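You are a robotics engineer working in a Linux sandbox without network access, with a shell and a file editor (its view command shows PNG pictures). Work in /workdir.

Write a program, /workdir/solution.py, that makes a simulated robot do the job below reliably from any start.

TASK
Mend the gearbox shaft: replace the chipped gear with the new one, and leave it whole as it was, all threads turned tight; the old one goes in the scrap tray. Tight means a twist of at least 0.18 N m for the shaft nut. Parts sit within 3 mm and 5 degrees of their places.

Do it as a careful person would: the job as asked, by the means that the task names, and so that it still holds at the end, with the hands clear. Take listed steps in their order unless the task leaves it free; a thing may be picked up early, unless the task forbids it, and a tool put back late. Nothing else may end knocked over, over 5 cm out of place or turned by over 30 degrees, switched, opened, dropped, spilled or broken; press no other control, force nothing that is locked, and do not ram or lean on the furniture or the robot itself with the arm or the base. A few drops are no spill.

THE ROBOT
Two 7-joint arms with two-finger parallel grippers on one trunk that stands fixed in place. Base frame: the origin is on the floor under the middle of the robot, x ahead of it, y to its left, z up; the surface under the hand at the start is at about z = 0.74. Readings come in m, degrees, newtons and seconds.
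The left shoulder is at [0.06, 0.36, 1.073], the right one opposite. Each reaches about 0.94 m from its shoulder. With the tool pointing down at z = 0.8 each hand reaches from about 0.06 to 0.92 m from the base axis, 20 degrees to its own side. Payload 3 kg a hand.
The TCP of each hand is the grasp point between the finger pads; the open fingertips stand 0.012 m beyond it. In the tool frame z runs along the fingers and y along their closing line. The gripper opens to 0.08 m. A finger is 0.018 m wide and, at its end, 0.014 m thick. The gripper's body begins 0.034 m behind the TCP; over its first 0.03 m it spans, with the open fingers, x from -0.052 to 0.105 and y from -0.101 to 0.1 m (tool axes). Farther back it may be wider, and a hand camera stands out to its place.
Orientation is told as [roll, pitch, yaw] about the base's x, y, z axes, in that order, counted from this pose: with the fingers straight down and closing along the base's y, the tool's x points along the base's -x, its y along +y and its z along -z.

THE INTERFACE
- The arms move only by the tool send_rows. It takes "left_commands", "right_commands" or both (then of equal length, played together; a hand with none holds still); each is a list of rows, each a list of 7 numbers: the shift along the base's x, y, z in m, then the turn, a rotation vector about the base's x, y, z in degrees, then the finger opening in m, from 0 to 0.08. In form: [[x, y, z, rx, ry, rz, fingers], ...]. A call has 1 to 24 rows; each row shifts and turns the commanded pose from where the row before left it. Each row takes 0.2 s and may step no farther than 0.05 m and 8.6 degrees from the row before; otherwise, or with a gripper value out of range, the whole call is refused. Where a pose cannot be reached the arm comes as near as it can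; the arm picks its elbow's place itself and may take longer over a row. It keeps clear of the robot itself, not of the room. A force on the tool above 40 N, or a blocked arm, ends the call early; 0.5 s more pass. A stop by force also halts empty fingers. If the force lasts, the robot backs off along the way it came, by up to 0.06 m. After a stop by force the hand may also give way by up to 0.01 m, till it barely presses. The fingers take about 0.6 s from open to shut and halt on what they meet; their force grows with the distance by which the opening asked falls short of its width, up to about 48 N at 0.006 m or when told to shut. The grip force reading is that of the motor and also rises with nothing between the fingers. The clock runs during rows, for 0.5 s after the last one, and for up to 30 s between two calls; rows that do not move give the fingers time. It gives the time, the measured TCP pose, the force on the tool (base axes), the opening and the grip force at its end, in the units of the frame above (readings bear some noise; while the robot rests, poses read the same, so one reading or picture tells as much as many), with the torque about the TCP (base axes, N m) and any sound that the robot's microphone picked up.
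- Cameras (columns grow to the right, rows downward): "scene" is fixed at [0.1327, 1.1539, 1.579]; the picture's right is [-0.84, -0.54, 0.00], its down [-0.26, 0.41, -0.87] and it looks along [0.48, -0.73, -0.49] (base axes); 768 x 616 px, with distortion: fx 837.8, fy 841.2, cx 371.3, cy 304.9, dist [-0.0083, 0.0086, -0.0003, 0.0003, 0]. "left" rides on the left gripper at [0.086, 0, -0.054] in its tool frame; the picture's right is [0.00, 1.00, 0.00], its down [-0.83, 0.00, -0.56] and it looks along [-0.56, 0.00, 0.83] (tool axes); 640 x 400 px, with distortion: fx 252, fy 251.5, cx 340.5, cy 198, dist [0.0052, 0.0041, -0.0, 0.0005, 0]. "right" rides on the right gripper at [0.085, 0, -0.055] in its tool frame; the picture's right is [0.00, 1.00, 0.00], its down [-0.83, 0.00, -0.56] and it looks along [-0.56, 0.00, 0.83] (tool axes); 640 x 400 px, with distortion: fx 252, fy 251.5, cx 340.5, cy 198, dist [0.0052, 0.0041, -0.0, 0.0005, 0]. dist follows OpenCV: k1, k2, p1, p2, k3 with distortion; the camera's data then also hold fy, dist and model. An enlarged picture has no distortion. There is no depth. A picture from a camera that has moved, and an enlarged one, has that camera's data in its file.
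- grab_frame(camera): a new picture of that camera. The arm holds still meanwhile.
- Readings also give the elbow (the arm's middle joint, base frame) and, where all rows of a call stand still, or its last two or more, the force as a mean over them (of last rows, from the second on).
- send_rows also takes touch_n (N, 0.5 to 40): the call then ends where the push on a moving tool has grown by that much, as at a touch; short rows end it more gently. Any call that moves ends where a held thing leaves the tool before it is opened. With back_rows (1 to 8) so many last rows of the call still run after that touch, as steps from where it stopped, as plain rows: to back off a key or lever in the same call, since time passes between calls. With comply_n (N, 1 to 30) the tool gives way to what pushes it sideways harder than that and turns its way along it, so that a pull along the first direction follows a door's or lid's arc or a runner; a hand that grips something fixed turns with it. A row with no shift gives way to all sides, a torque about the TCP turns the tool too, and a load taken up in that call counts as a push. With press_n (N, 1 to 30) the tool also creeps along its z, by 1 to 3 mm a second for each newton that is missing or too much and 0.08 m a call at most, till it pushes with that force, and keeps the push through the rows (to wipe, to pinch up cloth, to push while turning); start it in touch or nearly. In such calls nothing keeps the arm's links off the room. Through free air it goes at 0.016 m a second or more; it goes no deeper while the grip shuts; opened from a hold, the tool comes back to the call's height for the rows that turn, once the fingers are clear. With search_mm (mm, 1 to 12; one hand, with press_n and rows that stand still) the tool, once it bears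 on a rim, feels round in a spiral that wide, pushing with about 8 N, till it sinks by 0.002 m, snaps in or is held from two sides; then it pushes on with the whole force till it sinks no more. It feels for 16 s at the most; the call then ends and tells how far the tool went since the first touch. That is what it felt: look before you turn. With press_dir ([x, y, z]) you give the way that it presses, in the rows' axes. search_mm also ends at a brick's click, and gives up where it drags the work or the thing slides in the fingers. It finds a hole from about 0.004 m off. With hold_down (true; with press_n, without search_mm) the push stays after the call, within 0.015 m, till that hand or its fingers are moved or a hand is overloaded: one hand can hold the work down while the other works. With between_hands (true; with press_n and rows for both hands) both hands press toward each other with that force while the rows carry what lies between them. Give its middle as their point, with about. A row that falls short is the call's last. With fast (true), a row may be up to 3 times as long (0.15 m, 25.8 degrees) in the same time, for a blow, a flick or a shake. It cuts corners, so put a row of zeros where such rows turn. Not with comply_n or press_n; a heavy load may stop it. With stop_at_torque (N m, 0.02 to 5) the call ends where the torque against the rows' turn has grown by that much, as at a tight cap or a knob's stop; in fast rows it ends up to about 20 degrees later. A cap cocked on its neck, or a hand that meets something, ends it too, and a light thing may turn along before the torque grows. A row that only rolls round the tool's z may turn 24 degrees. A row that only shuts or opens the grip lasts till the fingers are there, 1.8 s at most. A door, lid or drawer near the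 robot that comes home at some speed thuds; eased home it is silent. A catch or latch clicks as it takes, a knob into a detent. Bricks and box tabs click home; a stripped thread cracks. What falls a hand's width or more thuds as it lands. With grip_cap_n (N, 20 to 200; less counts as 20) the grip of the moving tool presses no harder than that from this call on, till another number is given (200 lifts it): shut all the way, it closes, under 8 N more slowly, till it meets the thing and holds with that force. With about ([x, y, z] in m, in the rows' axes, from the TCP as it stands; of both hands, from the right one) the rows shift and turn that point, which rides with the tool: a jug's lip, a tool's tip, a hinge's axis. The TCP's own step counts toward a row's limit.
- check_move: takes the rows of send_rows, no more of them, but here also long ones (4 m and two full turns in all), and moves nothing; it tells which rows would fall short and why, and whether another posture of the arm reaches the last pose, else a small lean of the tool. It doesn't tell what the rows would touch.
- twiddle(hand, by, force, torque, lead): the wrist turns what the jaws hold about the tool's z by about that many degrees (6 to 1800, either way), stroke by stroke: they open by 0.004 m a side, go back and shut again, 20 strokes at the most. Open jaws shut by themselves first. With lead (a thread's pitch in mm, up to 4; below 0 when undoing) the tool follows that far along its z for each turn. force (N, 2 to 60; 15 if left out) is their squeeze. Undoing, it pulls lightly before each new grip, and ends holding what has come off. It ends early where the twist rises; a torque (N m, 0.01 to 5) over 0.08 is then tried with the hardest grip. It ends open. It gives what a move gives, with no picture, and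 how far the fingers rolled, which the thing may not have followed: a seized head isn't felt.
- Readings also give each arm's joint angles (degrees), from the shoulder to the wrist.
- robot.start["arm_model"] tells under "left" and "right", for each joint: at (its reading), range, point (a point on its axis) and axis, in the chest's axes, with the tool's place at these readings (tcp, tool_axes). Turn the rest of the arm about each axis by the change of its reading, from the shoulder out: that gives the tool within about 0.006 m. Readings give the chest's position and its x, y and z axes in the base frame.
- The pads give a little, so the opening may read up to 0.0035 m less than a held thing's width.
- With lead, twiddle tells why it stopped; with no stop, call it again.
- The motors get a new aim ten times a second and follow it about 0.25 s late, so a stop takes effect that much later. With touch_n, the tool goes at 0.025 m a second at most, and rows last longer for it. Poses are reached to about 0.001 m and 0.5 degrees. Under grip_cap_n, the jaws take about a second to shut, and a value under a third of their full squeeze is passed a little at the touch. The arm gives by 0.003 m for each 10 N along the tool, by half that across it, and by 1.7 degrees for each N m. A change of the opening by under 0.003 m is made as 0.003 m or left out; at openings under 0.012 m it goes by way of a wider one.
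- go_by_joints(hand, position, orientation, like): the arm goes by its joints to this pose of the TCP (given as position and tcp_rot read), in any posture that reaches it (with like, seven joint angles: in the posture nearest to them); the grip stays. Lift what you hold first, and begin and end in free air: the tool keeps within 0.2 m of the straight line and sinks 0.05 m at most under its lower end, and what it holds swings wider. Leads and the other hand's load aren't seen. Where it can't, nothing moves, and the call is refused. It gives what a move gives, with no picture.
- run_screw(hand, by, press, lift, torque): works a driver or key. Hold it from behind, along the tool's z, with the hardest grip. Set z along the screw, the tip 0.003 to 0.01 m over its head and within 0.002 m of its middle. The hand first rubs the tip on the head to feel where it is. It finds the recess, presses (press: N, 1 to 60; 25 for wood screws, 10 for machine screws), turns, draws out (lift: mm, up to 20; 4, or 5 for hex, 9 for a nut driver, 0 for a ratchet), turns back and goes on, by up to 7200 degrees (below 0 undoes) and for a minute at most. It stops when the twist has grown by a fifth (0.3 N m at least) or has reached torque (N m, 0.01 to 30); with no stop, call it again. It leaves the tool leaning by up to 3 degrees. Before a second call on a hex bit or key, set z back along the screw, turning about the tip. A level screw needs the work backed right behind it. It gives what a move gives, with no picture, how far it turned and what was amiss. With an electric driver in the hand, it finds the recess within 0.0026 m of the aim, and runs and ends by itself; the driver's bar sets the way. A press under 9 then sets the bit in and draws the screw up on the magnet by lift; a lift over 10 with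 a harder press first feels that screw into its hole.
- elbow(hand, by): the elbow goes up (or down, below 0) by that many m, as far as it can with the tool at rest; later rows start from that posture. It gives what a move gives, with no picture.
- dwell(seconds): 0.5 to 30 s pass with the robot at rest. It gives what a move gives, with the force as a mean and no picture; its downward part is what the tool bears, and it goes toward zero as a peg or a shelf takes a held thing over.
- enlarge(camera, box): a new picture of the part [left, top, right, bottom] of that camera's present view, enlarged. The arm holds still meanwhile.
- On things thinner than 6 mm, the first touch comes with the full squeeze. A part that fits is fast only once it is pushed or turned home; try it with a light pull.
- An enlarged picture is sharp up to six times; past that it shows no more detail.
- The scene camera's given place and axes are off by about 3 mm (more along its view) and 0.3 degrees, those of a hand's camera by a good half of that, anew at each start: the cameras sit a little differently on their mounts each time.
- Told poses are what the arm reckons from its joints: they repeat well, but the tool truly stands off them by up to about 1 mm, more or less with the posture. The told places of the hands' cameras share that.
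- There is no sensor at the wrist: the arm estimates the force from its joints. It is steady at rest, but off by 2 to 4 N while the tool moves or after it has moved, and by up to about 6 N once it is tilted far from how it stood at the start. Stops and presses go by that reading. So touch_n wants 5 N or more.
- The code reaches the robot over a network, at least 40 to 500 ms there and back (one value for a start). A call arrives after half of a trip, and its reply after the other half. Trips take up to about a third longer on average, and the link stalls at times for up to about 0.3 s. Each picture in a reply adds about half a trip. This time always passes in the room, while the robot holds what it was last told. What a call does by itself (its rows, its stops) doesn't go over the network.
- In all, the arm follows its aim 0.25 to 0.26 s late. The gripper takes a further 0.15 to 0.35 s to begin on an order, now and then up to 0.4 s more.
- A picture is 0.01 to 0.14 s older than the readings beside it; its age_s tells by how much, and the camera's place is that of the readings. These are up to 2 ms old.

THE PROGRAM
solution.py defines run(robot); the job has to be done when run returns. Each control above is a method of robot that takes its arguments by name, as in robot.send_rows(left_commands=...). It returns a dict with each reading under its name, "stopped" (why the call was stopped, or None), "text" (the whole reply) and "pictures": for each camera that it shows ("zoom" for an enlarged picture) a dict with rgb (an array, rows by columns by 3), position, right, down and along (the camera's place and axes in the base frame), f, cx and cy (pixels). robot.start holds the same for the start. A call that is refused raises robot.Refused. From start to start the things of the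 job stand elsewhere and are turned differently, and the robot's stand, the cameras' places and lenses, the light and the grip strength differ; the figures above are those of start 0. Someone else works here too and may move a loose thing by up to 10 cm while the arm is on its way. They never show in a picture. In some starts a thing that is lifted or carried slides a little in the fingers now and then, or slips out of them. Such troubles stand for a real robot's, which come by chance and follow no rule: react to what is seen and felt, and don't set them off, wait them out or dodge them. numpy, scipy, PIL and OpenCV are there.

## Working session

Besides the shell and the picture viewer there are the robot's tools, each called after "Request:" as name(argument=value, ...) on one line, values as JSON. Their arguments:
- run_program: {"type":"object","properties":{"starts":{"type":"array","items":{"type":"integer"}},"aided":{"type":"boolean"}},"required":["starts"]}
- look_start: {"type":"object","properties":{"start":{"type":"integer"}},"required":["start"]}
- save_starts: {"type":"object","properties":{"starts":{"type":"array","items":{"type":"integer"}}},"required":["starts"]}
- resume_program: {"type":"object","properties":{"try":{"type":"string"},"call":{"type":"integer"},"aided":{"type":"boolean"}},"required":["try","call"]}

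Start 0 reads:
clock: 0.0
left_position: [0.4211, 0.3048, 1.1474]
left_tcp_rot: [0.0, 0.0, 0.0]
left_ft_force: [0.1, -0.1, 0.1]
left_wrist_torque: [0.01, -0.01, 0.0]
left_opening: 0.0801
left_grasp_force: 0.0
left_joint angles: [4.0, -35.3, 3.8, 140.9, 2.3, 74.4, 6.5]
left_elbow: [-0.056, 0.363, 1.3781]
right_position: [0.5986, -0.1021, 1.1125]
right_tcp_rot: [0.0, 0.1, 0.0]
right_ft_force: [0.0, 0.0, 0.0]
right_wrist_torque: [0.0, 0.0, 0.0]
right_opening: 0.0801
right_grasp_force: 0.0
right_joint angles: [20.9, 7.1, 4.9, 103.4, -0.6, 69.6, 26.0]
right_elbow: [0.1701, -0.3101, 1.376]
chest position: [0.0, -0.0001, 1.0729]
chest axes: [[1.0, -0.0002, 0.0], [0.0002, 1.0, 0.0], [0.0, 0.0, 1.0]]
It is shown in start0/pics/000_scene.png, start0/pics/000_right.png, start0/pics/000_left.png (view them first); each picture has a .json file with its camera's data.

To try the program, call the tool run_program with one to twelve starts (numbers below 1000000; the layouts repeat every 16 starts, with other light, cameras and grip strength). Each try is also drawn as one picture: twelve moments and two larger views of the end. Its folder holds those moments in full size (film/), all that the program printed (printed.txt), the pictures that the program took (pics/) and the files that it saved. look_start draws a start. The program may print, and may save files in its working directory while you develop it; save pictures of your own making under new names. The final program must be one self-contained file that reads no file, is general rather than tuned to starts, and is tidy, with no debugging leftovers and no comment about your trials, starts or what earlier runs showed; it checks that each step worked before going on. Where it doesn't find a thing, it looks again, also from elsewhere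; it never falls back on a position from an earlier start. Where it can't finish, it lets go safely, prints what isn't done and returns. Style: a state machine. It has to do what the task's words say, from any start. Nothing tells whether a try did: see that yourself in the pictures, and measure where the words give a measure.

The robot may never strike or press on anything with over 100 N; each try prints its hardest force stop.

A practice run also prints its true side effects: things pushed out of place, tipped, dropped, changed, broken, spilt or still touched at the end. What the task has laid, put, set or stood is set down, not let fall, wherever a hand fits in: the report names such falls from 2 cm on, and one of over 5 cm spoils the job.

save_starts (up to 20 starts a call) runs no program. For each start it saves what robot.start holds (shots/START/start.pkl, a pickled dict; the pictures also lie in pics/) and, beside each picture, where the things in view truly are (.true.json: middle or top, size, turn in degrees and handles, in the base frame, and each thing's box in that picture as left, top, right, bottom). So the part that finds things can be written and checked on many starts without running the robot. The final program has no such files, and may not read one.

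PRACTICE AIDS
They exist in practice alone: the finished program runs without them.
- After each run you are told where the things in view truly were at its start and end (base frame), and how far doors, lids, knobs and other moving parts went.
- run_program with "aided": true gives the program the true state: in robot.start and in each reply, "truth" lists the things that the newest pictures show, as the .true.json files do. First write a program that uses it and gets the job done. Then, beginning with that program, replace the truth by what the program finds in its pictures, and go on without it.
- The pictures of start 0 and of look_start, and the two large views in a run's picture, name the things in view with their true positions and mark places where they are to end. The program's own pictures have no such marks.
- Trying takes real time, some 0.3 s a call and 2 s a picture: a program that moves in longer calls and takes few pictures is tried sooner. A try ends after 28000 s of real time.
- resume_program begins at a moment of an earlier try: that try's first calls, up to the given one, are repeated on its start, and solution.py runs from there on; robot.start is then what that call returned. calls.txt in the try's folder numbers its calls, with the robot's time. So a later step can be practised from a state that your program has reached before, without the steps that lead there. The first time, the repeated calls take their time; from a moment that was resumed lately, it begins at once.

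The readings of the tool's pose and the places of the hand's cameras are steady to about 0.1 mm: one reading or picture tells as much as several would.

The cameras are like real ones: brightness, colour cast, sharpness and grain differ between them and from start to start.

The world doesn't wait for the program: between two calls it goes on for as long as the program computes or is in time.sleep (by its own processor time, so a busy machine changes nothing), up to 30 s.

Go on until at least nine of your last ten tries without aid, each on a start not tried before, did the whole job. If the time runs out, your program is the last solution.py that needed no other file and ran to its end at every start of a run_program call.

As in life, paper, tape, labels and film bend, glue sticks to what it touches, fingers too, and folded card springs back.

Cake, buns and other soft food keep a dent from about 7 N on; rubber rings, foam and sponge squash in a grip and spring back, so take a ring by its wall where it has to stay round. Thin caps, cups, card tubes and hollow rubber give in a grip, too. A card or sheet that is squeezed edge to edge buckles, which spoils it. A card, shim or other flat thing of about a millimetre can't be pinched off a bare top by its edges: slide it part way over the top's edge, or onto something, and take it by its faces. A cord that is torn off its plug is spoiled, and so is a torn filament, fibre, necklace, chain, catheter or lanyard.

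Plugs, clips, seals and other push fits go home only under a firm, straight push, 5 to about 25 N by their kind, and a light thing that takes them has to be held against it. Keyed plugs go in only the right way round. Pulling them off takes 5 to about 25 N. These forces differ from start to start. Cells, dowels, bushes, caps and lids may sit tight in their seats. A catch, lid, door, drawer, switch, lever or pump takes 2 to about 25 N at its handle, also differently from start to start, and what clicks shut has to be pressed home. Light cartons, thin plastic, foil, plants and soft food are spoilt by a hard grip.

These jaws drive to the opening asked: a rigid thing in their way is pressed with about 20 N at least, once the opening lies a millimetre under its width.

```bash
cd /workdir; ls -laR . | head -50; cat start0/pics/*.json; nproc; free -g
```

```text
.:
total 16
drwxr-xr-x  4 agent agent 4096 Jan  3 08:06 .
drwxr-xr-x 22 root  root  4096 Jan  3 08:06 ..
drwxr-xr-x  2 agent agent 4096 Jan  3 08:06 pics
drwxr-xr-x  3 agent agent 4096 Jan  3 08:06 start0

./pics:
total 8
drwxr-xr-x 2 agent agent 4096 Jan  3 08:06 .
drwxr-xr-x 4 agent agent 4096 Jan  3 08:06 ..

./start0:
total 12
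drwxr-xr-x 3 agent agent 4096 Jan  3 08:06 .
drwxr-xr-x 4 agent agent 4096 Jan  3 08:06 ..
drwxr-xr-x 2 agent agent 4096 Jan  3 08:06 pics

./start0/pics:
total 1356
drwxr-xr-x 2 agent agent   4096 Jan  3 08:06 .
drwxr-xr-x 3 agent agent   4096 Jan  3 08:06 ..
-rw-r--r-- 1 agent agent    272 Jan  1  1970 000_left.json
-rw-r--r-- 1 agent agent 374601 Jan  1  1970 000_left.png
-rw-r--r-- 1 agent agent    272 Jan  1  1970 000_right.json
-rw-r--r-- 1 agent agent 393985 Jan  1  1970 000_right.png
-rw-r--r-- 1 agent agent    275 Jan  1  1970 000_scene.json
-rw-r--r-- 1 agent agent 592150 Jan  1  1970 000_scene.png
{"position": [0.3345, 0.3037, 1.2025], "right": [-0.0001, 1.0, -0.0013], "down": [0.8266, 0.0008, 0.5626], "along": [0.5626, -0.0011, -0.8266], "f": 252.0, "cx": 340.5, "cy": 198.0, "fy": 251.5, "dist": [0.0052, 0.0041, -0.0, 0.0005, 0], "model": "radial", "age_s": 0.057}{"position": [0.514, -0.1011, 1.1695], "right": [-0.0006, 1.0, -0.0014], "down": [0.8274, 0.0012, 0.5615], "along": [0.5615, -0.0008, -0.8274], "f": 252.0, "cx": 340.5, "cy": 198.0, "fy": 251.5, "dist": [0.0052, 0.0041, -0.0, 0.0005, 0], "model": "radial", "age_s": 0.028}{"position": [0.1327, 1.1539, 1.579], "right": [-0.839, -0.5442, 0.0], "down": [-0.2647, 0.4081, -0.8737], "along": [0.4754, -0.733, -0.4865], "f": 837.8, "cx": 371.3, "cy": 304.9, "fy": 841.2, "dist": [-0.0083, 0.0086, -0.0003, 0.0003, 0], "model": "radial", "age_s": 0.055}2
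               total        used        free      shared  buff/cache   available
Mem:               3           0           3           0           0           3
Swap:              0           0           0
```

View /workdir/start0/pics/000_scene.png

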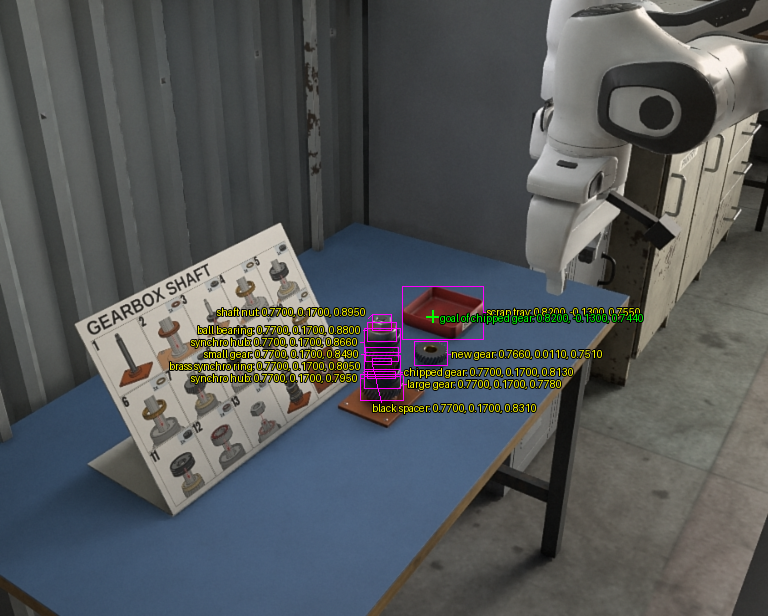

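View /workdir/start0/pics/000_right.png

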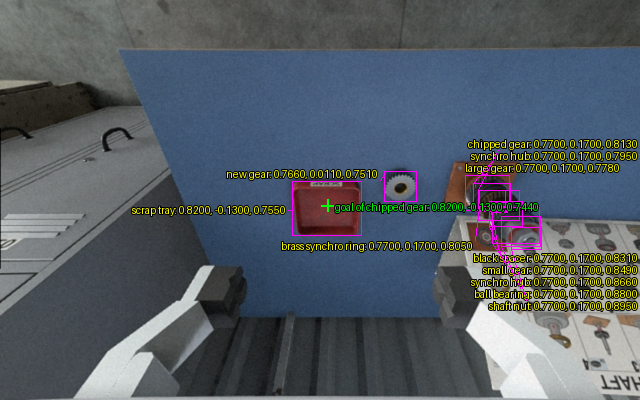

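View /workdir/start0/pics/000_left.png

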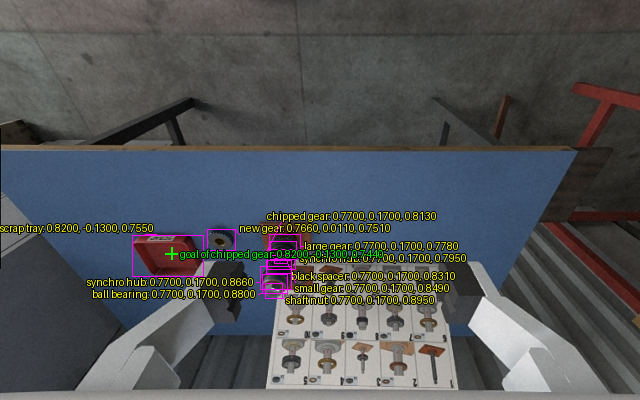

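Request:
save_starts(starts=[0,1,2,3,4,5,6,7,8,9,10,11,12,13,14,15])

```text
shots/0: start.pkl, pics/000_scene.true.json, pics/000_right.true.json, pics/000_left.true.json
shots/1: start.pkl, pics/000_scene.true.json, pics/000_right.true.json, pics/000_left.true.json
shots/2: start.pkl, pics/000_scene.true.json, pics/000_right.true.json, pics/000_left.true.json
shots/3: start.pkl, pics/000_scene.true.json, pics/000_right.true.json, pics/000_left.true.json
shots/4: start.pkl, pics/000_scene.true.json, pics/000_right.true.json, pics/000_left.true.json
shots/5: start.pkl, pics/000_scene.true.json, pics/000_right.true.json, pics/000_left.true.json
shots/6: start.pkl, pics/000_scene.true.json, pics/000_right.true.json, pics/000_left.true.json
shots/7: start.pkl, pics/000_scene.true.json, pics/000_right.true.json, pics/000_left.true.json
shots/8: start.pkl, pics/000_scene.true.json, pics/000_right.true.json, pics/000_left.true.json
shots/9: start.pkl, pics/000_scene.true.json, pics/000_right.true.json, pics/000_left.true.json
shots/10: start.pkl, pics/000_scene.true.json, pics/000_right.true.json, pics/000_left.true.json
shots/11: start.pkl, pics/000_scene.true.json, pics/000_right.true.json, pics/000_left.true.json
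shots/12: start.pkl, pics/000_scene.true.json, pics/000_right.true.json, pics/000_left.true.json
shots/13: start.pkl, pics/000_scene.true.json, pics/000_right.true.json, pics/000_left.true.json
shots/14: start.pkl, pics/000_scene.true.json, pics/000_right.true.json, pics/000_left.true.json
shots/15: start.pkl, pics/000_scene.true.json, pics/000_right.true.json, pics/000_left.true.json
```

```bash
cd /workdir; ls shots/0/pics; cat shots/0/pics/000_scene.true.json; echo; python3 -c "
import pickle
d=pickle.load(open('shots/0/start.pkl','rb'))
for k,v in d.items():
    if k!='pictures': print(k, v)
for k,v in d['pictures'].items():
    print(k,{a:(b if a!='rgb' else b.shape) for a,b in v.items()})
"
```

```text
000_left.json
000_left.png
000_left.true.json
000_right.json
000_right.png
000_right.true.json
000_scene.json
000_scene.png
000_scene.true.json
{"time_s": 0.0, "things": [{"name": "large gear", "centre": [0.77, 0.17, 0.778], "size": [0.072, 0.072, 0.022], "yaw": -90.0, "tilt": 0, "foot_top_z": [0.767, 0.789], "box": [360, 374, 403, 400]}, {"name": "synchro hub", "centre": [0.77, 0.17, 0.795], "size": [0.059, 0.059, 0.018], "yaw": -90.0, "tilt": 0, "foot_top_z": [0.786, 0.804], "box": [364, 369, 400, 388]}, {"name": "brass synchro ring", "centre": [0.77, 0.17, 0.805], "size": [0.049, 0.049, 0.008], "yaw": -90.0, "tilt": 0, "foot_top_z": [0.801, 0.809], "box": [367, 371, 395, 378]}, {"name": "new gear", "centre": [0.766, 0.011, 0.751], "size": [0.06, 0.06, 0.022], "yaw": -121.0, "tilt": 0, "foot_top_z": [0.74, 0.762], "box": [414, 341, 447, 365]}, {"name": "black spacer", "centre": [0.77, 0.17, 0.831], "size": [0.032, 0.032, 0.014], "yaw": -90.0, "tilt": 0, "foot_top_z": [0.824, 0.838], "box": [372, 358, 391, 364]}, {"name": "small gear", "centre": [0.77, 0.17, 0.849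], "size": [0.053, 0.053, 0.022], "yaw": -90.0, "tilt": 0, "foot_top_z": [0.838, 0.86], "box": [365, 347, 398, 361]}, {"name": "synchro hub", "centre": [0.77, 0.17, 0.866], "size": [0.059, 0.059, 0.018], "yaw": -90.0, "tilt": 0, "foot_top_z": [0.857, 0.875], "box": [364, 328, 400, 352]}, {"name": "ball bearing", "centre": [0.77, 0.17, 0.88], "size": [0.047, 0.047, 0.015], "yaw": -90.0, "tilt": 0, "foot_top_z": [0.872, 0.887], "box": [367, 322, 396, 341]}, {"name": "shaft nut", "centre": [0.77, 0.17, 0.895], "size": [0.03, 0.035, 0.013], "yaw": -90.0, "tilt": 0, "foot_top_z": [0.888, 0.901], "box": [372, 314, 391, 330]}, {"name": "chipped gear", "centre": [0.77, 0.17, 0.813], "size": [0.06, 0.06, 0.022], "yaw": -90.0, "tilt": 0, "foot_top_z": [0.801, 0.824], "box": [364, 355, 400, 376]}, {"name": "scrap tray", "top": [0.82, -0.13, 0.744], "size": [0.12, 0.11], "yaw": -90.0}, {"name": "scrap tray", "centre": [0.82, -0.13, 0.755], "size": [0.13, 0.12, 0.03], "yaw": -90.0, "tilt": 0, "foot_top_z": [0.74, 0.77], "box": [402, 286, 483, 339]}]}
stopped None
text clock: 0.0
left_position: [0.4211, 0.3048, 1.1474]
left_tcp_rot: [0.0, 0.0, 0.0]
left_ft_force: [0.1, -0.1, 0.1]
left_wrist_torque: [0.01, -0.01, 0.0]
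left_opening: 0.0801
left_grasp_force: 0.0
left_joint angles: [4.0, -35.3, 3.8, 140.9, 2.3, 74.4, 6.5]
left_elbow: [-0.056, 0.363, 1.3781]
right_position: [0.5986, -0.1021, 1.1125]
right_tcp_rot: [0.0, 0.1, 0.0]
right_ft_force: [0.0, 0.0, 0.0]
right_wrist_torque: [0.0, 0.0, 0.0]
right_opening: 0.0801
right_grasp_force: 0.0
right_joint angles: [20.9, 7.1, 4.9, 103.4, -0.6, 69.6, 26.0]
right_elbow: [0.1701, -0.3101, 1.376]
chest position: [0.0, -0.0001, 1.0729]
chest axes: [[1.0, -0.0002, 0.0], [0.0002, 1.0, 0.0], [0.0, 0.0, 1.0]]
clock 0.0
left_position [0.4211, 0.3048, 1.1474]
left_tcp_rot [0.0, 0.0, 0.0]
left_ft_force [0.1, -0.1, 0.1]
left_wrist_torque [0.01, -0.01, 0.0]
left_opening 0.0801
left_grasp_force 0.0
left_joint angles [4.0, -35.3, 3.8, 140.9, 2.3, 74.4, 6.5]
left_elbow [-0.056, 0.363, 1.3781]
right_position [0.5986, -0.1021, 1.1125]
right_tcp_rot [0.0, 0.1, 0.0]
right_ft_force [0.0, 0.0, 0.0]
right_wrist_torque [0.0, 0.0, 0.0]
right_opening 0.0801
right_grasp_force 0.0
right_joint angles [20.9, 7.1, 4.9, 103.4, -0.6, 69.6, 26.0]
right_elbow [0.1701, -0.3101, 1.376]
chest position [0.0, -0.0001, 1.0729]
chest axes [[1.0, -0.0002, 0.0], [0.0002, 1.0, 0.0], [0.0, 0.0, 1.0]]
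arm_model {'left': {'at': [4.0, -35.31, 3.79, 140.85, 2.29, 74.4, 6.46], 'range': [[-164.0, 164.0], [-99.0, 99.0], [-164.0, 164.0], [6.0, 174.0], [-164.0, 164.0], [-33.0, 179.0], [-209.0, 119.0]], 'point': [[0.06, 0.36, 0.0], [0.06, 0.36, 0.0], [-0.1222, 0.3727, 0.2579], [-0.0556, 0.3626, 0.3054], [0.3336, 0.3151, 0.2817], [0.3336, 0.3151, 0.2817], [0.421, 0.3051, 0.1747]], 'axis': [[0.0, 0.0, -1.0], [0.0697, 0.9976, 0.0], [0.5766, -0.0403, -0.816], [0.1234, 0.9916, 0.0382], [-0.9571, 0.1087, 0.2687], [0.1128, 0.9936, -0.0002], [-0.0001, 0.0002, 1.0]], 'slides': [False, False, False, False, False, False, False], 'tcp': [0.421, 0.3051, 0.0747], 'tool_axes': [[-1.0, 0.0003, -0.0001], [0.0003, 1.0, -0.0002], [0.0001, -0.0002, -1.0]]}, 'right': {'at': [20.94, 7.1, 4.91, 103.37, -0.64, 69.61, 26.03], 'range': [[-164.0, 164.0], [-99.0, 99.0], [-164.0, 164.0], [6.0, 174.0], [-164.0, 164.0], [-33.0, 179.0], [-209.0, 119.0]], 'point': [[0.06, -0.36, 0.0], [0.06, -0.36, 0.0], [0.0965, -0.346, 0.3136], [0.1701, -0.3103, 0.3034], [0.5198, -0.1406, 0.2466], [0.5198, -0.1406, 0.2466], [0.5987, -0.102, 0.1395]], 'axis': [[0.0, 0.0, 1.0], [-0.3574, 0.934, 0.0], [0.1155, 0.0442, 0.9923], [-0.4353, 0.9002, 0.0106], [0.8419, 0.4113, -0.3493], [-0.4389, 0.8986, 0.0001], [-0.0009, -0.0004, -1.0]], 'slides': [False, False, False, False, False, False, False], 'tcp': [0.5986, -0.102, 0.0395], 'tool_axes': [[-1.0, 0.0, 0.0009], [0.0, 1.0, -0.0004], [-0.0009, -0.0004, -1.0]]}}
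scene {'position': array([0.1327, 1.1539, 1.579 ]), 'right': array([-0.839 , -0.5442,  0.    ]), 'down': array([-0.2647,  0.4081, -0.8737]), 'along': array([ 0.4754, -0.733 , -0.4865]), 'f': 837.8, 'cx': 371.3, 'cy': 304.9, 'fy': 841.2, 'dist': array([-0.0083,  0.0086, -0.0003,  0.0003,  0.    ]), 'model': 'radial', 'age_s': 0.055, 'rgb': (616, 768, 3)}
right {'position': array([ 0.514 , -0.1011,  1.1695]), 'right': array([-6.0e-04,  1.0e+00, -1.4e-03]), 'down': array([0.8274, 0.0012, 0.5615]), 'along': array([ 5.615e-01, -8.000e-04, -8.274e-01]), 'f': 252.0, 'cx': 340.5, 'cy': 198.0, 'fy': 251.5, 'dist': array([ 0.0052,  0.0041, -0.    ,  0.0005,  0.    ]), 'model': 'radial', 'age_s': 0.028, 'rgb': (400, 640, 3)}
left {'position': array([0.3345, 0.3037, 1.2025]), 'right': array([-1.0e-04,  1.0e+00, -1.3e-03]), 'down': array([8.266e-01, 8.000e-04, 5.626e-01]), 'along': array([ 0.5626, -0.0011, -0.8266]), 'f': 252.0, 'cx': 340.5, 'cy': 198.0, 'fy': 251.5, 'dist': array([ 0.0052,  0.0041, -0.    ,  0.0005,  0.    ]), 'model': 'radial', 'age_s': 0.057, 'rgb': (400, 640, 3)}
```

```bash
cd /workdir; python3 -c "
import cv2, numpy, scipy, sys; print(cv2.__version__, numpy.__version__, scipy.__version__, sys.version)"; pip list 2>/dev/null; which gcc g++
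```

```text
4.12.0 2.3.5 1.16.1 3.13.15 (main, Aug  5 2026, 12:25:43) [GCC 15.3.0]which: no gcc in (/usr/local/sbin:/usr/local/bin:/usr/sbin:/usr/bin:/sbin:/bin)
which: no g++ in (/usr/local/sbin:/usr/local/bin:/usr/sbin:/usr/bin:/sbin:/bin)
```

```bash
cd /workdir; cat > /tmp/a.py <<'E'
import json,pickle
for s in range(16):
    d=pickle.load(open(f'shots/{s}/start.pkl','rb'))
    th={}
    for c in ['scene','left','right']:
        for t in json.load(open(f'shots/{s}/pics/000_{c}.true.json'))['things']:
            if 'centre' in t: th[(t['name'],tuple(t['centre']))]=t
    print('==',s,d['left_position'],d['right_position'],d['pictures']['scene']['position'],d['chest position'])
    for t in sorted(th.values(),key=lambda t:(t['centre'][0],t['centre'][2])):
        print('  ',t['name'],t['centre'],t['size'],t['yaw'],t['foot_top_z'])
E
python3 /tmp/a.py
```

```text
== 0 [0.4211, 0.3048, 1.1474] [0.5986, -0.1021, 1.1125] [0.1327 1.1539 1.579 ] [0.0, -0.0001, 1.0729]
   new gear [0.766, 0.011, 0.751] [0.06, 0.06, 0.022] -121.0 [0.74, 0.762]
   large gear [0.77, 0.17, 0.778] [0.072, 0.072, 0.022] -90.0 [0.767, 0.789]
   synchro hub [0.77, 0.17, 0.795] [0.059, 0.059, 0.018] -90.0 [0.786, 0.804]
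   brass synchro ring [0.77, 0.17, 0.805] [0.049, 0.049, 0.008] -90.0 [0.801, 0.809]
   chipped gear [0.77, 0.17, 0.813] [0.06, 0.06, 0.022] -90.0 [0.801, 0.824]
   black spacer [0.77, 0.17, 0.831] [0.032, 0.032, 0.014] -90.0 [0.824, 0.838]
   small gear [0.77, 0.17, 0.849] [0.053, 0.053, 0.022] -90.0 [0.838, 0.86]
   synchro hub [0.77, 0.17, 0.866] [0.059, 0.059, 0.018] -90.0 [0.857, 0.875]
   ball bearing [0.77, 0.17, 0.88] [0.047, 0.047, 0.015] -90.0 [0.872, 0.887]
   shaft nut [0.77, 0.17, 0.895] [0.03, 0.035, 0.013] -90.0 [0.888, 0.901]
   scrap tray [0.82, -0.13, 0.755] [0.13, 0.12, 0.03] -90.0 [0.74, 0.77]
== 1 [0.5096, 0.3179, 1.1812] [0.5869, -0.1196, 1.1035] [0.1954 1.0236 1.8596] [0.0001, -0.0, 1.0731]
   new gear [0.767, 0.023, 0.751] [0.06, 0.06, 0.022] -68.0 [0.74, 0.762]
   large gear [0.77, 0.17, 0.778] [0.072, 0.072, 0.022] -90.0 [0.767, 0.789]
   synchro hub [0.77, 0.17, 0.795] [0.059, 0.059, 0.018] -90.0 [0.786, 0.804]
   brass synchro ring [0.77, 0.17, 0.805] [0.049, 0.049, 0.008] -90.0 [0.801, 0.809]
   chipped gear [0.77, 0.17, 0.813] [0.06, 0.06, 0.022] -90.0 [0.801, 0.824]
   black spacer [0.77, 0.17, 0.831] [0.032, 0.032, 0.014] -90.0 [0.824, 0.838]
   small gear [0.77, 0.17, 0.849] [0.053, 0.053, 0.022] -90.0 [0.838, 0.86]
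   synchro hub [0.77, 0.17, 0.866] [0.059, 0.059, 0.018] -90.0 [0.857, 0.875]
   ball bearing [0.77, 0.17, 0.88] [0.047, 0.047, 0.015] -90.0 [0.872, 0.887]
   shaft nut [0.77, 0.17, 0.895] [0.03, 0.035, 0.013] -90.0 [0.888, 0.901]
   scrap tray [0.82, -0.13, 0.755] [0.13, 0.12, 0.03] -90.0 [0.74, 0.77]
== 2 [0.523, 0.3807, 1.1066] [0.515, -0.1722, 1.0876] [0.5191 1.3156 1.6669] [-0.0001, -0.0001, 1.0732]
   new gear [0.628, 0.014, 0.751] [0.06, 0.06, 0.022] -79.0 [0.74, 0.762]
   large gear [0.77, 0.17, 0.778] [0.072, 0.072, 0.022] -90.0 [0.767, 0.789]
   synchro hub [0.77, 0.17, 0.795] [0.059, 0.059, 0.018] -90.0 [0.786, 0.804]
   brass synchro ring [0.77, 0.17, 0.805] [0.049, 0.049, 0.008] -90.0 [0.801, 0.809]
   chipped gear [0.77, 0.17, 0.813] [0.06, 0.06, 0.022] -90.0 [0.801, 0.824]
   black spacer [0.77, 0.17, 0.831] [0.032, 0.032, 0.014] -90.0 [0.824, 0.838]
   small gear [0.77, 0.17, 0.849] [0.053, 0.053, 0.022] -90.0 [0.838, 0.86]
   brass synchro ring [0.77, 0.17, 0.856] [0.049, 0.049, 0.008] -90.0 [0.852, 0.86]
   synchro hub [0.77, 0.17, 0.866] [0.059, 0.059, 0.018] -90.0 [0.857, 0.875]
   ball bearing [0.77, 0.17, 0.88] [0.047, 0.047, 0.015] -90.0 [0.872, 0.887]
   shaft nut [0.77, 0.17, 0.895] [0.03, 0.035, 0.013] -90.0 [0.888, 0.901]
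== 3 [0.4467, 0.2641, 1.1437] [0.6459, -0.0997, 1.1339] [0.3051 1.4479 1.2449] [0.0001, -0.0002, 1.073]
   large gear [0.77, 0.17, 0.778] [0.072, 0.072, 0.022] -90.0 [0.767, 0.789]
   brass synchro ring [0.77, 0.17, 0.785] [0.049, 0.049, 0.008] -90.0 [0.781, 0.789]
   synchro hub [0.77, 0.17, 0.795] [0.059, 0.059, 0.018] -90.0 [0.786, 0.804]
   brass synchro ring [0.77, 0.17, 0.805] [0.049, 0.049, 0.008] -90.0 [0.801, 0.809]
   chipped gear [0.77, 0.17, 0.813] [0.06, 0.06, 0.022] -90.0 [0.801, 0.824]
   black spacer [0.77, 0.17, 0.831] [0.032, 0.032, 0.014] -90.0 [0.824, 0.838]
   small gear [0.77, 0.17, 0.849] [0.053, 0.053, 0.022] -90.0 [0.838, 0.86]
   brass synchro ring [0.77, 0.17, 0.856] [0.049, 0.049, 0.008] -90.0 [0.852, 0.86]
   synchro hub [0.77, 0.17, 0.866] [0.059, 0.059, 0.018] -90.0 [0.857, 0.875]
   ball bearing [0.77, 0.17, 0.88] [0.047, 0.047, 0.015] -90.0 [0.872, 0.887]
   shaft nut [0.77, 0.17, 0.895] [0.03, 0.035, 0.013] -90.0 [0.888, 0.901]
   scrap tray [0.82, -0.13, 0.755] [0.13, 0.12, 0.03] -90.0 [0.74, 0.77]
   new gear [0.875, 0.119, 0.751] [0.06, 0.06, 0.022] -6.0 [0.74, 0.762]
== 4 [0.5553, 0.2857, 1.1791] [0.5369, -0.0854, 1.1376] [ 0.4917 -0.3728  1.657 ] [-0.0001, 0.0001, 1.0729]
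   new gear [0.68, -0.079, 0.751] [0.06, 0.06, 0.022] -157.0 [0.74, 0.762]
   large gear [0.77, 0.17, 0.778] [0.072, 0.072, 0.022] -90.0 [0.767, 0.789]
   synchro hub [0.77, 0.17, 0.795] [0.059, 0.059, 0.018] -90.0 [0.786, 0.804]
   brass synchro ring [0.77, 0.17, 0.805] [0.049, 0.049, 0.008] -90.0 [0.801, 0.809]
   chipped gear [0.77, 0.17, 0.813] [0.06, 0.06, 0.022] -90.0 [0.801, 0.824]
   black spacer [0.77, 0.17, 0.831] [0.032, 0.032, 0.014] -90.0 [0.824, 0.838]
   small gear [0.77, 0.17, 0.849] [0.053, 0.053, 0.022] -90.0 [0.838, 0.86]
   synchro hub [0.77, 0.17, 0.866] [0.059, 0.059, 0.018] -90.0 [0.857, 0.875]
   ball bearing [0.77, 0.17, 0.88] [0.047, 0.047, 0.015] -90.0 [0.872, 0.887]
   shaft nut [0.77, 0.17, 0.895] [0.03, 0.035, 0.013] -90.0 [0.888, 0.901]
== 5 [0.613, 0.3192, 1.131] [0.5168, -0.1802, 1.0848] [-0.09   -0.7772  1.1587] [-0.0, 0.0001, 1.073]
   large gear [0.77, 0.17, 0.778] [0.072, 0.072, 0.022] -90.0 [0.767, 0.789]
   brass synchro ring [0.77, 0.17, 0.785] [0.049, 0.049, 0.008] -90.0 [0.781, 0.789]
   synchro hub [0.77, 0.17, 0.795] [0.059, 0.059, 0.018] -90.0 [0.786, 0.804]
   brass synchro ring [0.77, 0.17, 0.805] [0.049, 0.049, 0.008] -90.0 [0.801, 0.809]
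   chipped gear [0.77, 0.17, 0.813] [0.06, 0.06, 0.022] -90.0 [0.801, 0.824]
   black spacer [0.77, 0.17, 0.831] [0.032, 0.032, 0.014] -90.0 [0.824, 0.838]
   small gear [0.77, 0.17, 0.849] [0.053, 0.053, 0.022] -90.0 [0.838, 0.86]
   brass synchro ring [0.77, 0.17, 0.856] [0.049, 0.049, 0.008] -90.0 [0.852, 0.86]
   synchro hub [0.77, 0.17, 0.866] [0.059, 0.059, 0.018] -90.0 [0.857, 0.875]
   ball bearing [0.77, 0.17, 0.88] [0.047, 0.047, 0.015] -90.0 [0.872, 0.887]
   shaft nut [0.77, 0.17, 0.895] [0.03, 0.035, 0.013] -90.0 [0.888, 0.901]
   new gear [0.882, 0.073, 0.751] [0.06, 0.06, 0.022] -108.0 [0.74, 0.762]
== 6 [0.4579, 0.2821, 1.106] [0.6536, -0.2264, 1.1827] [0.2206 0.8559 1.4551] [-0.0002, -0.0, 1.073]
   new gear [0.621, 0.06, 0.751] [0.06, 0.06, 0.022] -43.0 [0.74, 0.762]
   large gear [0.77, 0.17, 0.778] [0.072, 0.072, 0.022] -90.0 [0.767, 0.789]
   synchro hub [0.77, 0.17, 0.795] [0.059, 0.059, 0.018] -90.0 [0.786, 0.804]
   brass synchro ring [0.77, 0.17, 0.805] [0.049, 0.049, 0.008] -90.0 [0.801, 0.809]
   chipped gear [0.77, 0.17, 0.813] [0.06, 0.06, 0.022] -90.0 [0.801, 0.824]
   black spacer [0.77, 0.17, 0.831] [0.032, 0.032, 0.014] -90.0 [0.824, 0.838]
   small gear [0.77, 0.17, 0.849] [0.053, 0.053, 0.022] -90.0 [0.838, 0.86]
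   brass synchro ring [0.77, 0.17, 0.856] [0.049, 0.049, 0.008] -90.0 [0.852, 0.86]
   synchro hub [0.77, 0.17, 0.866] [0.059, 0.059, 0.018] -90.0 [0.857, 0.875]
   ball bearing [0.77, 0.17, 0.88] [0.047, 0.047, 0.015] -90.0 [0.872, 0.887]
   shaft nut [0.77, 0.17, 0.895] [0.03, 0.035, 0.013] -90.0 [0.888, 0.901]
== 7 [0.5597, 0.3794, 1.1144] [0.5572, -0.0927, 1.1053] [0.2168 1.0869 1.6506] [-0.0, 0.0, 1.0731]
   new gear [0.714, 0.027, 0.751] [0.06, 0.06, 0.022] 102.0 [0.74, 0.762]
   large gear [0.77, 0.17, 0.778] [0.072, 0.072, 0.022] -90.0 [0.767, 0.789]
   synchro hub [0.77, 0.17, 0.795] [0.059, 0.059, 0.018] -90.0 [0.786, 0.804]
   brass synchro ring [0.77, 0.17, 0.805] [0.049, 0.049, 0.008] -90.0 [0.801, 0.809]
   chipped gear [0.77, 0.17, 0.813] [0.06, 0.06, 0.022] -90.0 [0.801, 0.824]
   black spacer [0.77, 0.17, 0.831] [0.032, 0.032, 0.014] -90.0 [0.824, 0.838]
   small gear [0.77, 0.17, 0.849] [0.053, 0.053, 0.022] -90.0 [0.838, 0.86]
   synchro hub [0.77, 0.17, 0.866] [0.059, 0.059, 0.018] -90.0 [0.857, 0.875]
   ball bearing [0.77, 0.17, 0.88] [0.047, 0.047, 0.015] -90.0 [0.872, 0.887]
   shaft nut [0.77, 0.17, 0.895] [0.03, 0.035, 0.013] -90.0 [0.888, 0.901]
   scrap tray [0.82, -0.13, 0.755] [0.13, 0.12, 0.03] -90.0 [0.74, 0.77]
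== 8 [0.5768, 0.3315, 1.1917] [0.6048, -0.1055, 1.0966] [0.1587 0.8312 1.2839] [-0.0001, -0.0001, 1.0731]
   new gear [0.667, 0.117, 0.751] [0.06, 0.06, 0.022] -2.0 [0.74, 0.762]
   large gear [0.77, 0.17, 0.778] [0.072, 0.072, 0.022] -90.0 [0.767, 0.789]
   brass synchro ring [0.77, 0.17, 0.785] [0.049, 0.049, 0.008] -90.0 [0.781, 0.789]
   synchro hub [0.77, 0.17, 0.795] [0.059, 0.059, 0.018] -90.0 [0.786, 0.804]
   brass synchro ring [0.77, 0.17, 0.805] [0.049, 0.049, 0.008] -90.0 [0.801, 0.809]
   chipped gear [0.77, 0.17, 0.813] [0.06, 0.06, 0.022] -90.0 [0.801, 0.824]
   black spacer [0.77, 0.17, 0.831] [0.032, 0.032, 0.014] -90.0 [0.824, 0.838]
   small gear [0.77, 0.17, 0.849] [0.053, 0.053, 0.022] -90.0 [0.838, 0.86]
   brass synchro ring [0.77, 0.17, 0.856] [0.049, 0.049, 0.008] -90.0 [0.852, 0.86]
   synchro hub [0.77, 0.17, 0.866] [0.059, 0.059, 0.018] -90.0 [0.857, 0.875]
   ball bearing [0.77, 0.17, 0.88] [0.047, 0.047, 0.015] -90.0 [0.872, 0.887]
   shaft nut [0.77, 0.17, 0.895] [0.03, 0.035, 0.013] -90.0 [0.888, 0.901]
   scrap tray [0.82, -0.13, 0.755] [0.13, 0.12, 0.03] -90.0 [0.74, 0.77]
== 9 [0.5474, 0.233, 1.1516] [0.5713, -0.3637, 1.0868] [0.2597 0.8678 1.1245] [-0.0001, 0.0, 1.073]
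   scrap tray [0.655, -0.175, 0.755] [0.13, 0.12, 0.03] -115.0 [0.74, 0.77]
   large gear [0.77, -0.03, 0.778] [0.072, 0.072, 0.022] -90.0 [0.767, 0.789]
   brass synchro ring [0.77, -0.03, 0.785] [0.049, 0.049, 0.008] -90.0 [0.781, 0.789]
   synchro hub [0.77, -0.03, 0.795] [0.059, 0.059, 0.018] -90.0 [0.786, 0.804]
   brass synchro ring [0.77, -0.03, 0.805] [0.049, 0.049, 0.008] -90.0 [0.801, 0.809]
   chipped gear [0.77, -0.03, 0.813] [0.06, 0.06, 0.022] -90.0 [0.801, 0.824]
   black spacer [0.77, -0.03, 0.831] [0.032, 0.032, 0.014] -90.0 [0.824, 0.838]
   small gear [0.77, -0.03, 0.849] [0.053, 0.053, 0.022] -90.0 [0.838, 0.86]
   brass synchro ring [0.77, -0.03, 0.856] [0.049, 0.049, 0.008] -90.0 [0.852, 0.86]
   synchro hub [0.77, -0.03, 0.866] [0.059, 0.059, 0.018] -90.0 [0.857, 0.875]
   ball bearing [0.77, -0.03, 0.88] [0.047, 0.047, 0.015] -90.0 [0.872, 0.887]
   shaft nut [0.77, -0.03, 0.895] [0.03, 0.035, 0.013] -90.0 [0.888, 0.901]
   new gear [0.858, -0.064, 0.751] [0.06, 0.06, 0.022] -120.0 [0.74, 0.762]
== 10 [0.5566, 0.3199, 1.1815] [0.5893, -0.152, 1.1688] [0.0771 1.5883 1.8705] [0.0, 0.0002, 1.073]
   new gear [0.665, 0.041, 0.751] [0.06, 0.06, 0.022] -10.0 [0.74, 0.762]
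   large gear [0.77, 0.17, 0.778] [0.072, 0.072, 0.022] -90.0 [0.767, 0.789]
   synchro hub [0.77, 0.17, 0.795] [0.059, 0.059, 0.018] -90.0 [0.786, 0.804]
   brass synchro ring [0.77, 0.17, 0.805] [0.049, 0.049, 0.008] -90.0 [0.801, 0.809]
   chipped gear [0.77, 0.17, 0.813] [0.06, 0.06, 0.022] -90.0 [0.801, 0.824]
   black spacer [0.77, 0.17, 0.831] [0.032, 0.032, 0.014] -90.0 [0.824, 0.838]
   small gear [0.77, 0.17, 0.849] [0.053, 0.053, 0.022] -90.0 [0.838, 0.86]
   synchro hub [0.77, 0.17, 0.866] [0.059, 0.059, 0.018] -90.0 [0.857, 0.875]
   ball bearing [0.77, 0.17, 0.88] [0.047, 0.047, 0.015] -90.0 [0.872, 0.887]
   shaft nut [0.77, 0.17, 0.895] [0.03, 0.035, 0.013] -90.0 [0.888, 0.901]
== 11 [0.5598, 0.3348, 1.1712] [0.557, -0.1819, 1.086] [0.3138 0.9527 1.5058] [-0.0, 0.0001, 1.0731]
   large gear [0.77, 0.17, 0.778] [0.072, 0.072, 0.022] -90.0 [0.767, 0.789]
   synchro hub [0.77, 0.17, 0.795] [0.059, 0.059, 0.018] -90.0 [0.786, 0.804]
   brass synchro ring [0.77, 0.17, 0.805] [0.049, 0.049, 0.008] -90.0 [0.801, 0.809]
   chipped gear [0.77, 0.17, 0.813] [0.06, 0.06, 0.022] -90.0 [0.801, 0.824]
   black spacer [0.77, 0.17, 0.831] [0.032, 0.032, 0.014] -90.0 [0.824, 0.838]
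   small gear [0.77, 0.17, 0.849] [0.053, 0.053, 0.022] -90.0 [0.838, 0.86]
   brass synchro ring [0.77, 0.17, 0.856] [0.049, 0.049, 0.008] -90.0 [0.852, 0.86]
   synchro hub [0.77, 0.17, 0.866] [0.059, 0.059, 0.018] -90.0 [0.857, 0.875]
   ball bearing [0.77, 0.17, 0.88] [0.047, 0.047, 0.015] -90.0 [0.872, 0.887]
   shaft nut [0.77, 0.17, 0.895] [0.03, 0.035, 0.013] -90.0 [0.888, 0.901]
   new gear [0.8, 0.017, 0.751] [0.06, 0.06, 0.022] 116.0 [0.74, 0.762]
   scrap tray [0.82, -0.13, 0.755] [0.13, 0.12, 0.03] -90.0 [0.74, 0.77]
== 12 [0.5548, 0.371, 1.0994] [0.6633, -0.1065, 1.1281] [ 0.4806 -0.9047  1.5579] [0.0, -0.0001, 1.073]
   new gear [0.727, 0.014, 0.751] [0.06, 0.06, 0.022] -82.0 [0.74, 0.762]
   large gear [0.77, 0.17, 0.778] [0.072, 0.072, 0.022] -90.0 [0.767, 0.789]
   synchro hub [0.77, 0.17, 0.795] [0.059, 0.059, 0.018] -90.0 [0.786, 0.804]
   brass synchro ring [0.77, 0.17, 0.805] [0.049, 0.049, 0.008] -90.0 [0.801, 0.809]
   chipped gear [0.77, 0.17, 0.813] [0.06, 0.06, 0.022] -90.0 [0.801, 0.824]
   black spacer [0.77, 0.17, 0.831] [0.032, 0.032, 0.014] -90.0 [0.824, 0.838]
   small gear [0.77, 0.17, 0.849] [0.053, 0.053, 0.022] -90.0 [0.838, 0.86]
   brass synchro ring [0.77, 0.17, 0.856] [0.049, 0.049, 0.008] -90.0 [0.852, 0.86]
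   synchro hub [0.77, 0.17, 0.866] [0.059, 0.059, 0.018] -90.0 [0.857, 0.875]
   ball bearing [0.77, 0.17, 0.88] [0.047, 0.047, 0.015] -90.0 [0.872, 0.887]
   shaft nut [0.77, 0.17, 0.895] [0.03, 0.035, 0.013] -90.0 [0.888, 0.901]
   scrap tray [0.82, -0.13, 0.755] [0.13, 0.12, 0.03] -90.0 [0.74, 0.77]
== 13 [0.501, 0.2876, 1.1219] [0.6795, -0.1207, 1.1334] [-0.0293  1.0489  1.608 ] [0.0, 0.0001, 1.073]
   large gear [0.77, 0.17, 0.778] [0.072, 0.072, 0.022] -90.0 [0.767, 0.789]
   synchro hub [0.77, 0.17, 0.795] [0.059, 0.059, 0.018] -90.0 [0.786, 0.804]
   brass synchro ring [0.77, 0.17, 0.805] [0.049, 0.049, 0.008] -90.0 [0.801, 0.809]
   chipped gear [0.77, 0.17, 0.813] [0.06, 0.06, 0.022] -90.0 [0.801, 0.824]
   black spacer [0.77, 0.17, 0.831] [0.032, 0.032, 0.014] -90.0 [0.824, 0.838]
   small gear [0.77, 0.17, 0.849] [0.053, 0.053, 0.022] -90.0 [0.838, 0.86]
   synchro hub [0.77, 0.17, 0.866] [0.059, 0.059, 0.018] -90.0 [0.857, 0.875]
   ball bearing [0.77, 0.17, 0.88] [0.047, 0.047, 0.015] -90.0 [0.872, 0.887]
   shaft nut [0.77, 0.17, 0.895] [0.03, 0.035, 0.013] -90.0 [0.888, 0.901]
   scrap tray [0.82, -0.13, 0.755] [0.13, 0.12, 0.03] -90.0 [0.74, 0.77]
   new gear [0.864, 0.095, 0.751] [0.06, 0.06, 0.022] 8.0 [0.74, 0.762]
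== 14 [0.5903, 0.316, 1.1121] [0.5269, -0.204, 1.1252] [0.3749 1.1561 1.6402] [0.0001, 0.0, 1.0729]
   new gear [0.682, -0.118, 0.751] [0.06, 0.06, 0.022] 41.0 [0.74, 0.762]
   large gear [0.82, 0.12, 0.778] [0.072, 0.072, 0.022] -90.0 [0.767, 0.789]
   synchro hub [0.82, 0.12, 0.795] [0.059, 0.059, 0.018] -90.0 [0.786, 0.804]
   brass synchro ring [0.82, 0.12, 0.805] [0.049, 0.049, 0.008] -90.0 [0.801, 0.809]
   chipped gear [0.82, 0.12, 0.813] [0.06, 0.06, 0.022] -90.0 [0.801, 0.824]
   black spacer [0.82, 0.12, 0.831] [0.032, 0.032, 0.014] -90.0 [0.824, 0.838]
   small gear [0.82, 0.12, 0.849] [0.053, 0.053, 0.022] -90.0 [0.838, 0.86]
   synchro hub [0.82, 0.12, 0.866] [0.059, 0.059, 0.018] -90.0 [0.857, 0.875]
   ball bearing [0.82, 0.12, 0.88] [0.047, 0.047, 0.015] -90.0 [0.872, 0.887]
   shaft nut [0.82, 0.12, 0.895] [0.03, 0.035, 0.013] -90.0 [0.888, 0.901]
== 15 [0.4592, 0.3182, 1.123] [0.5199, -0.082, 1.1343] [0.1296 1.0434 1.6453] [-0.0002, -0.0, 1.0728]
   large gear [0.77, 0.17, 0.778] [0.072, 0.072, 0.022] -90.0 [0.767, 0.789]
   synchro hub [0.77, 0.17, 0.795] [0.059, 0.059, 0.018] -90.0 [0.786, 0.804]
   brass synchro ring [0.77, 0.17, 0.805] [0.049, 0.049, 0.008] -90.0 [0.801, 0.809]
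   chipped gear [0.77, 0.17, 0.813] [0.06, 0.06, 0.022] -90.0 [0.801, 0.824]
   black spacer [0.77, 0.17, 0.831] [0.032, 0.032, 0.014] -90.0 [0.824, 0.838]
   small gear [0.77, 0.17, 0.849] [0.053, 0.053, 0.022] -90.0 [0.838, 0.86]
   synchro hub [0.77, 0.17, 0.866] [0.059, 0.059, 0.018] -90.0 [0.857, 0.875]
   ball bearing [0.77, 0.17, 0.88] [0.047, 0.047, 0.015] -90.0 [0.872, 0.887]
   shaft nut [0.77, 0.17, 0.895] [0.03, 0.035, 0.013] -90.0 [0.888, 0.901]
   new gear [0.825, 0.054, 0.751] [0.06, 0.06, 0.022] -41.0 [0.74, 0.762]
```

```bash
cd /workdir; mkdir -p v; cat > /tmp/b.py <<'E'
import cv2,numpy as np
for k in range(2):
    ims=[cv2.resize(cv2.imread(f'shots/{s}/pics/000_scene.png'),(512,410),interpolation=cv2.INTER_AREA) for s in range(8*k,8*k+8)]
    cv2.imwrite(f'v/scenes{k}.png',np.vstack([np.hstack(ims[i*4:i*4+4]) for i in range(2)]))
E
python3 /tmp/b.py
```

```text
(no output)
```

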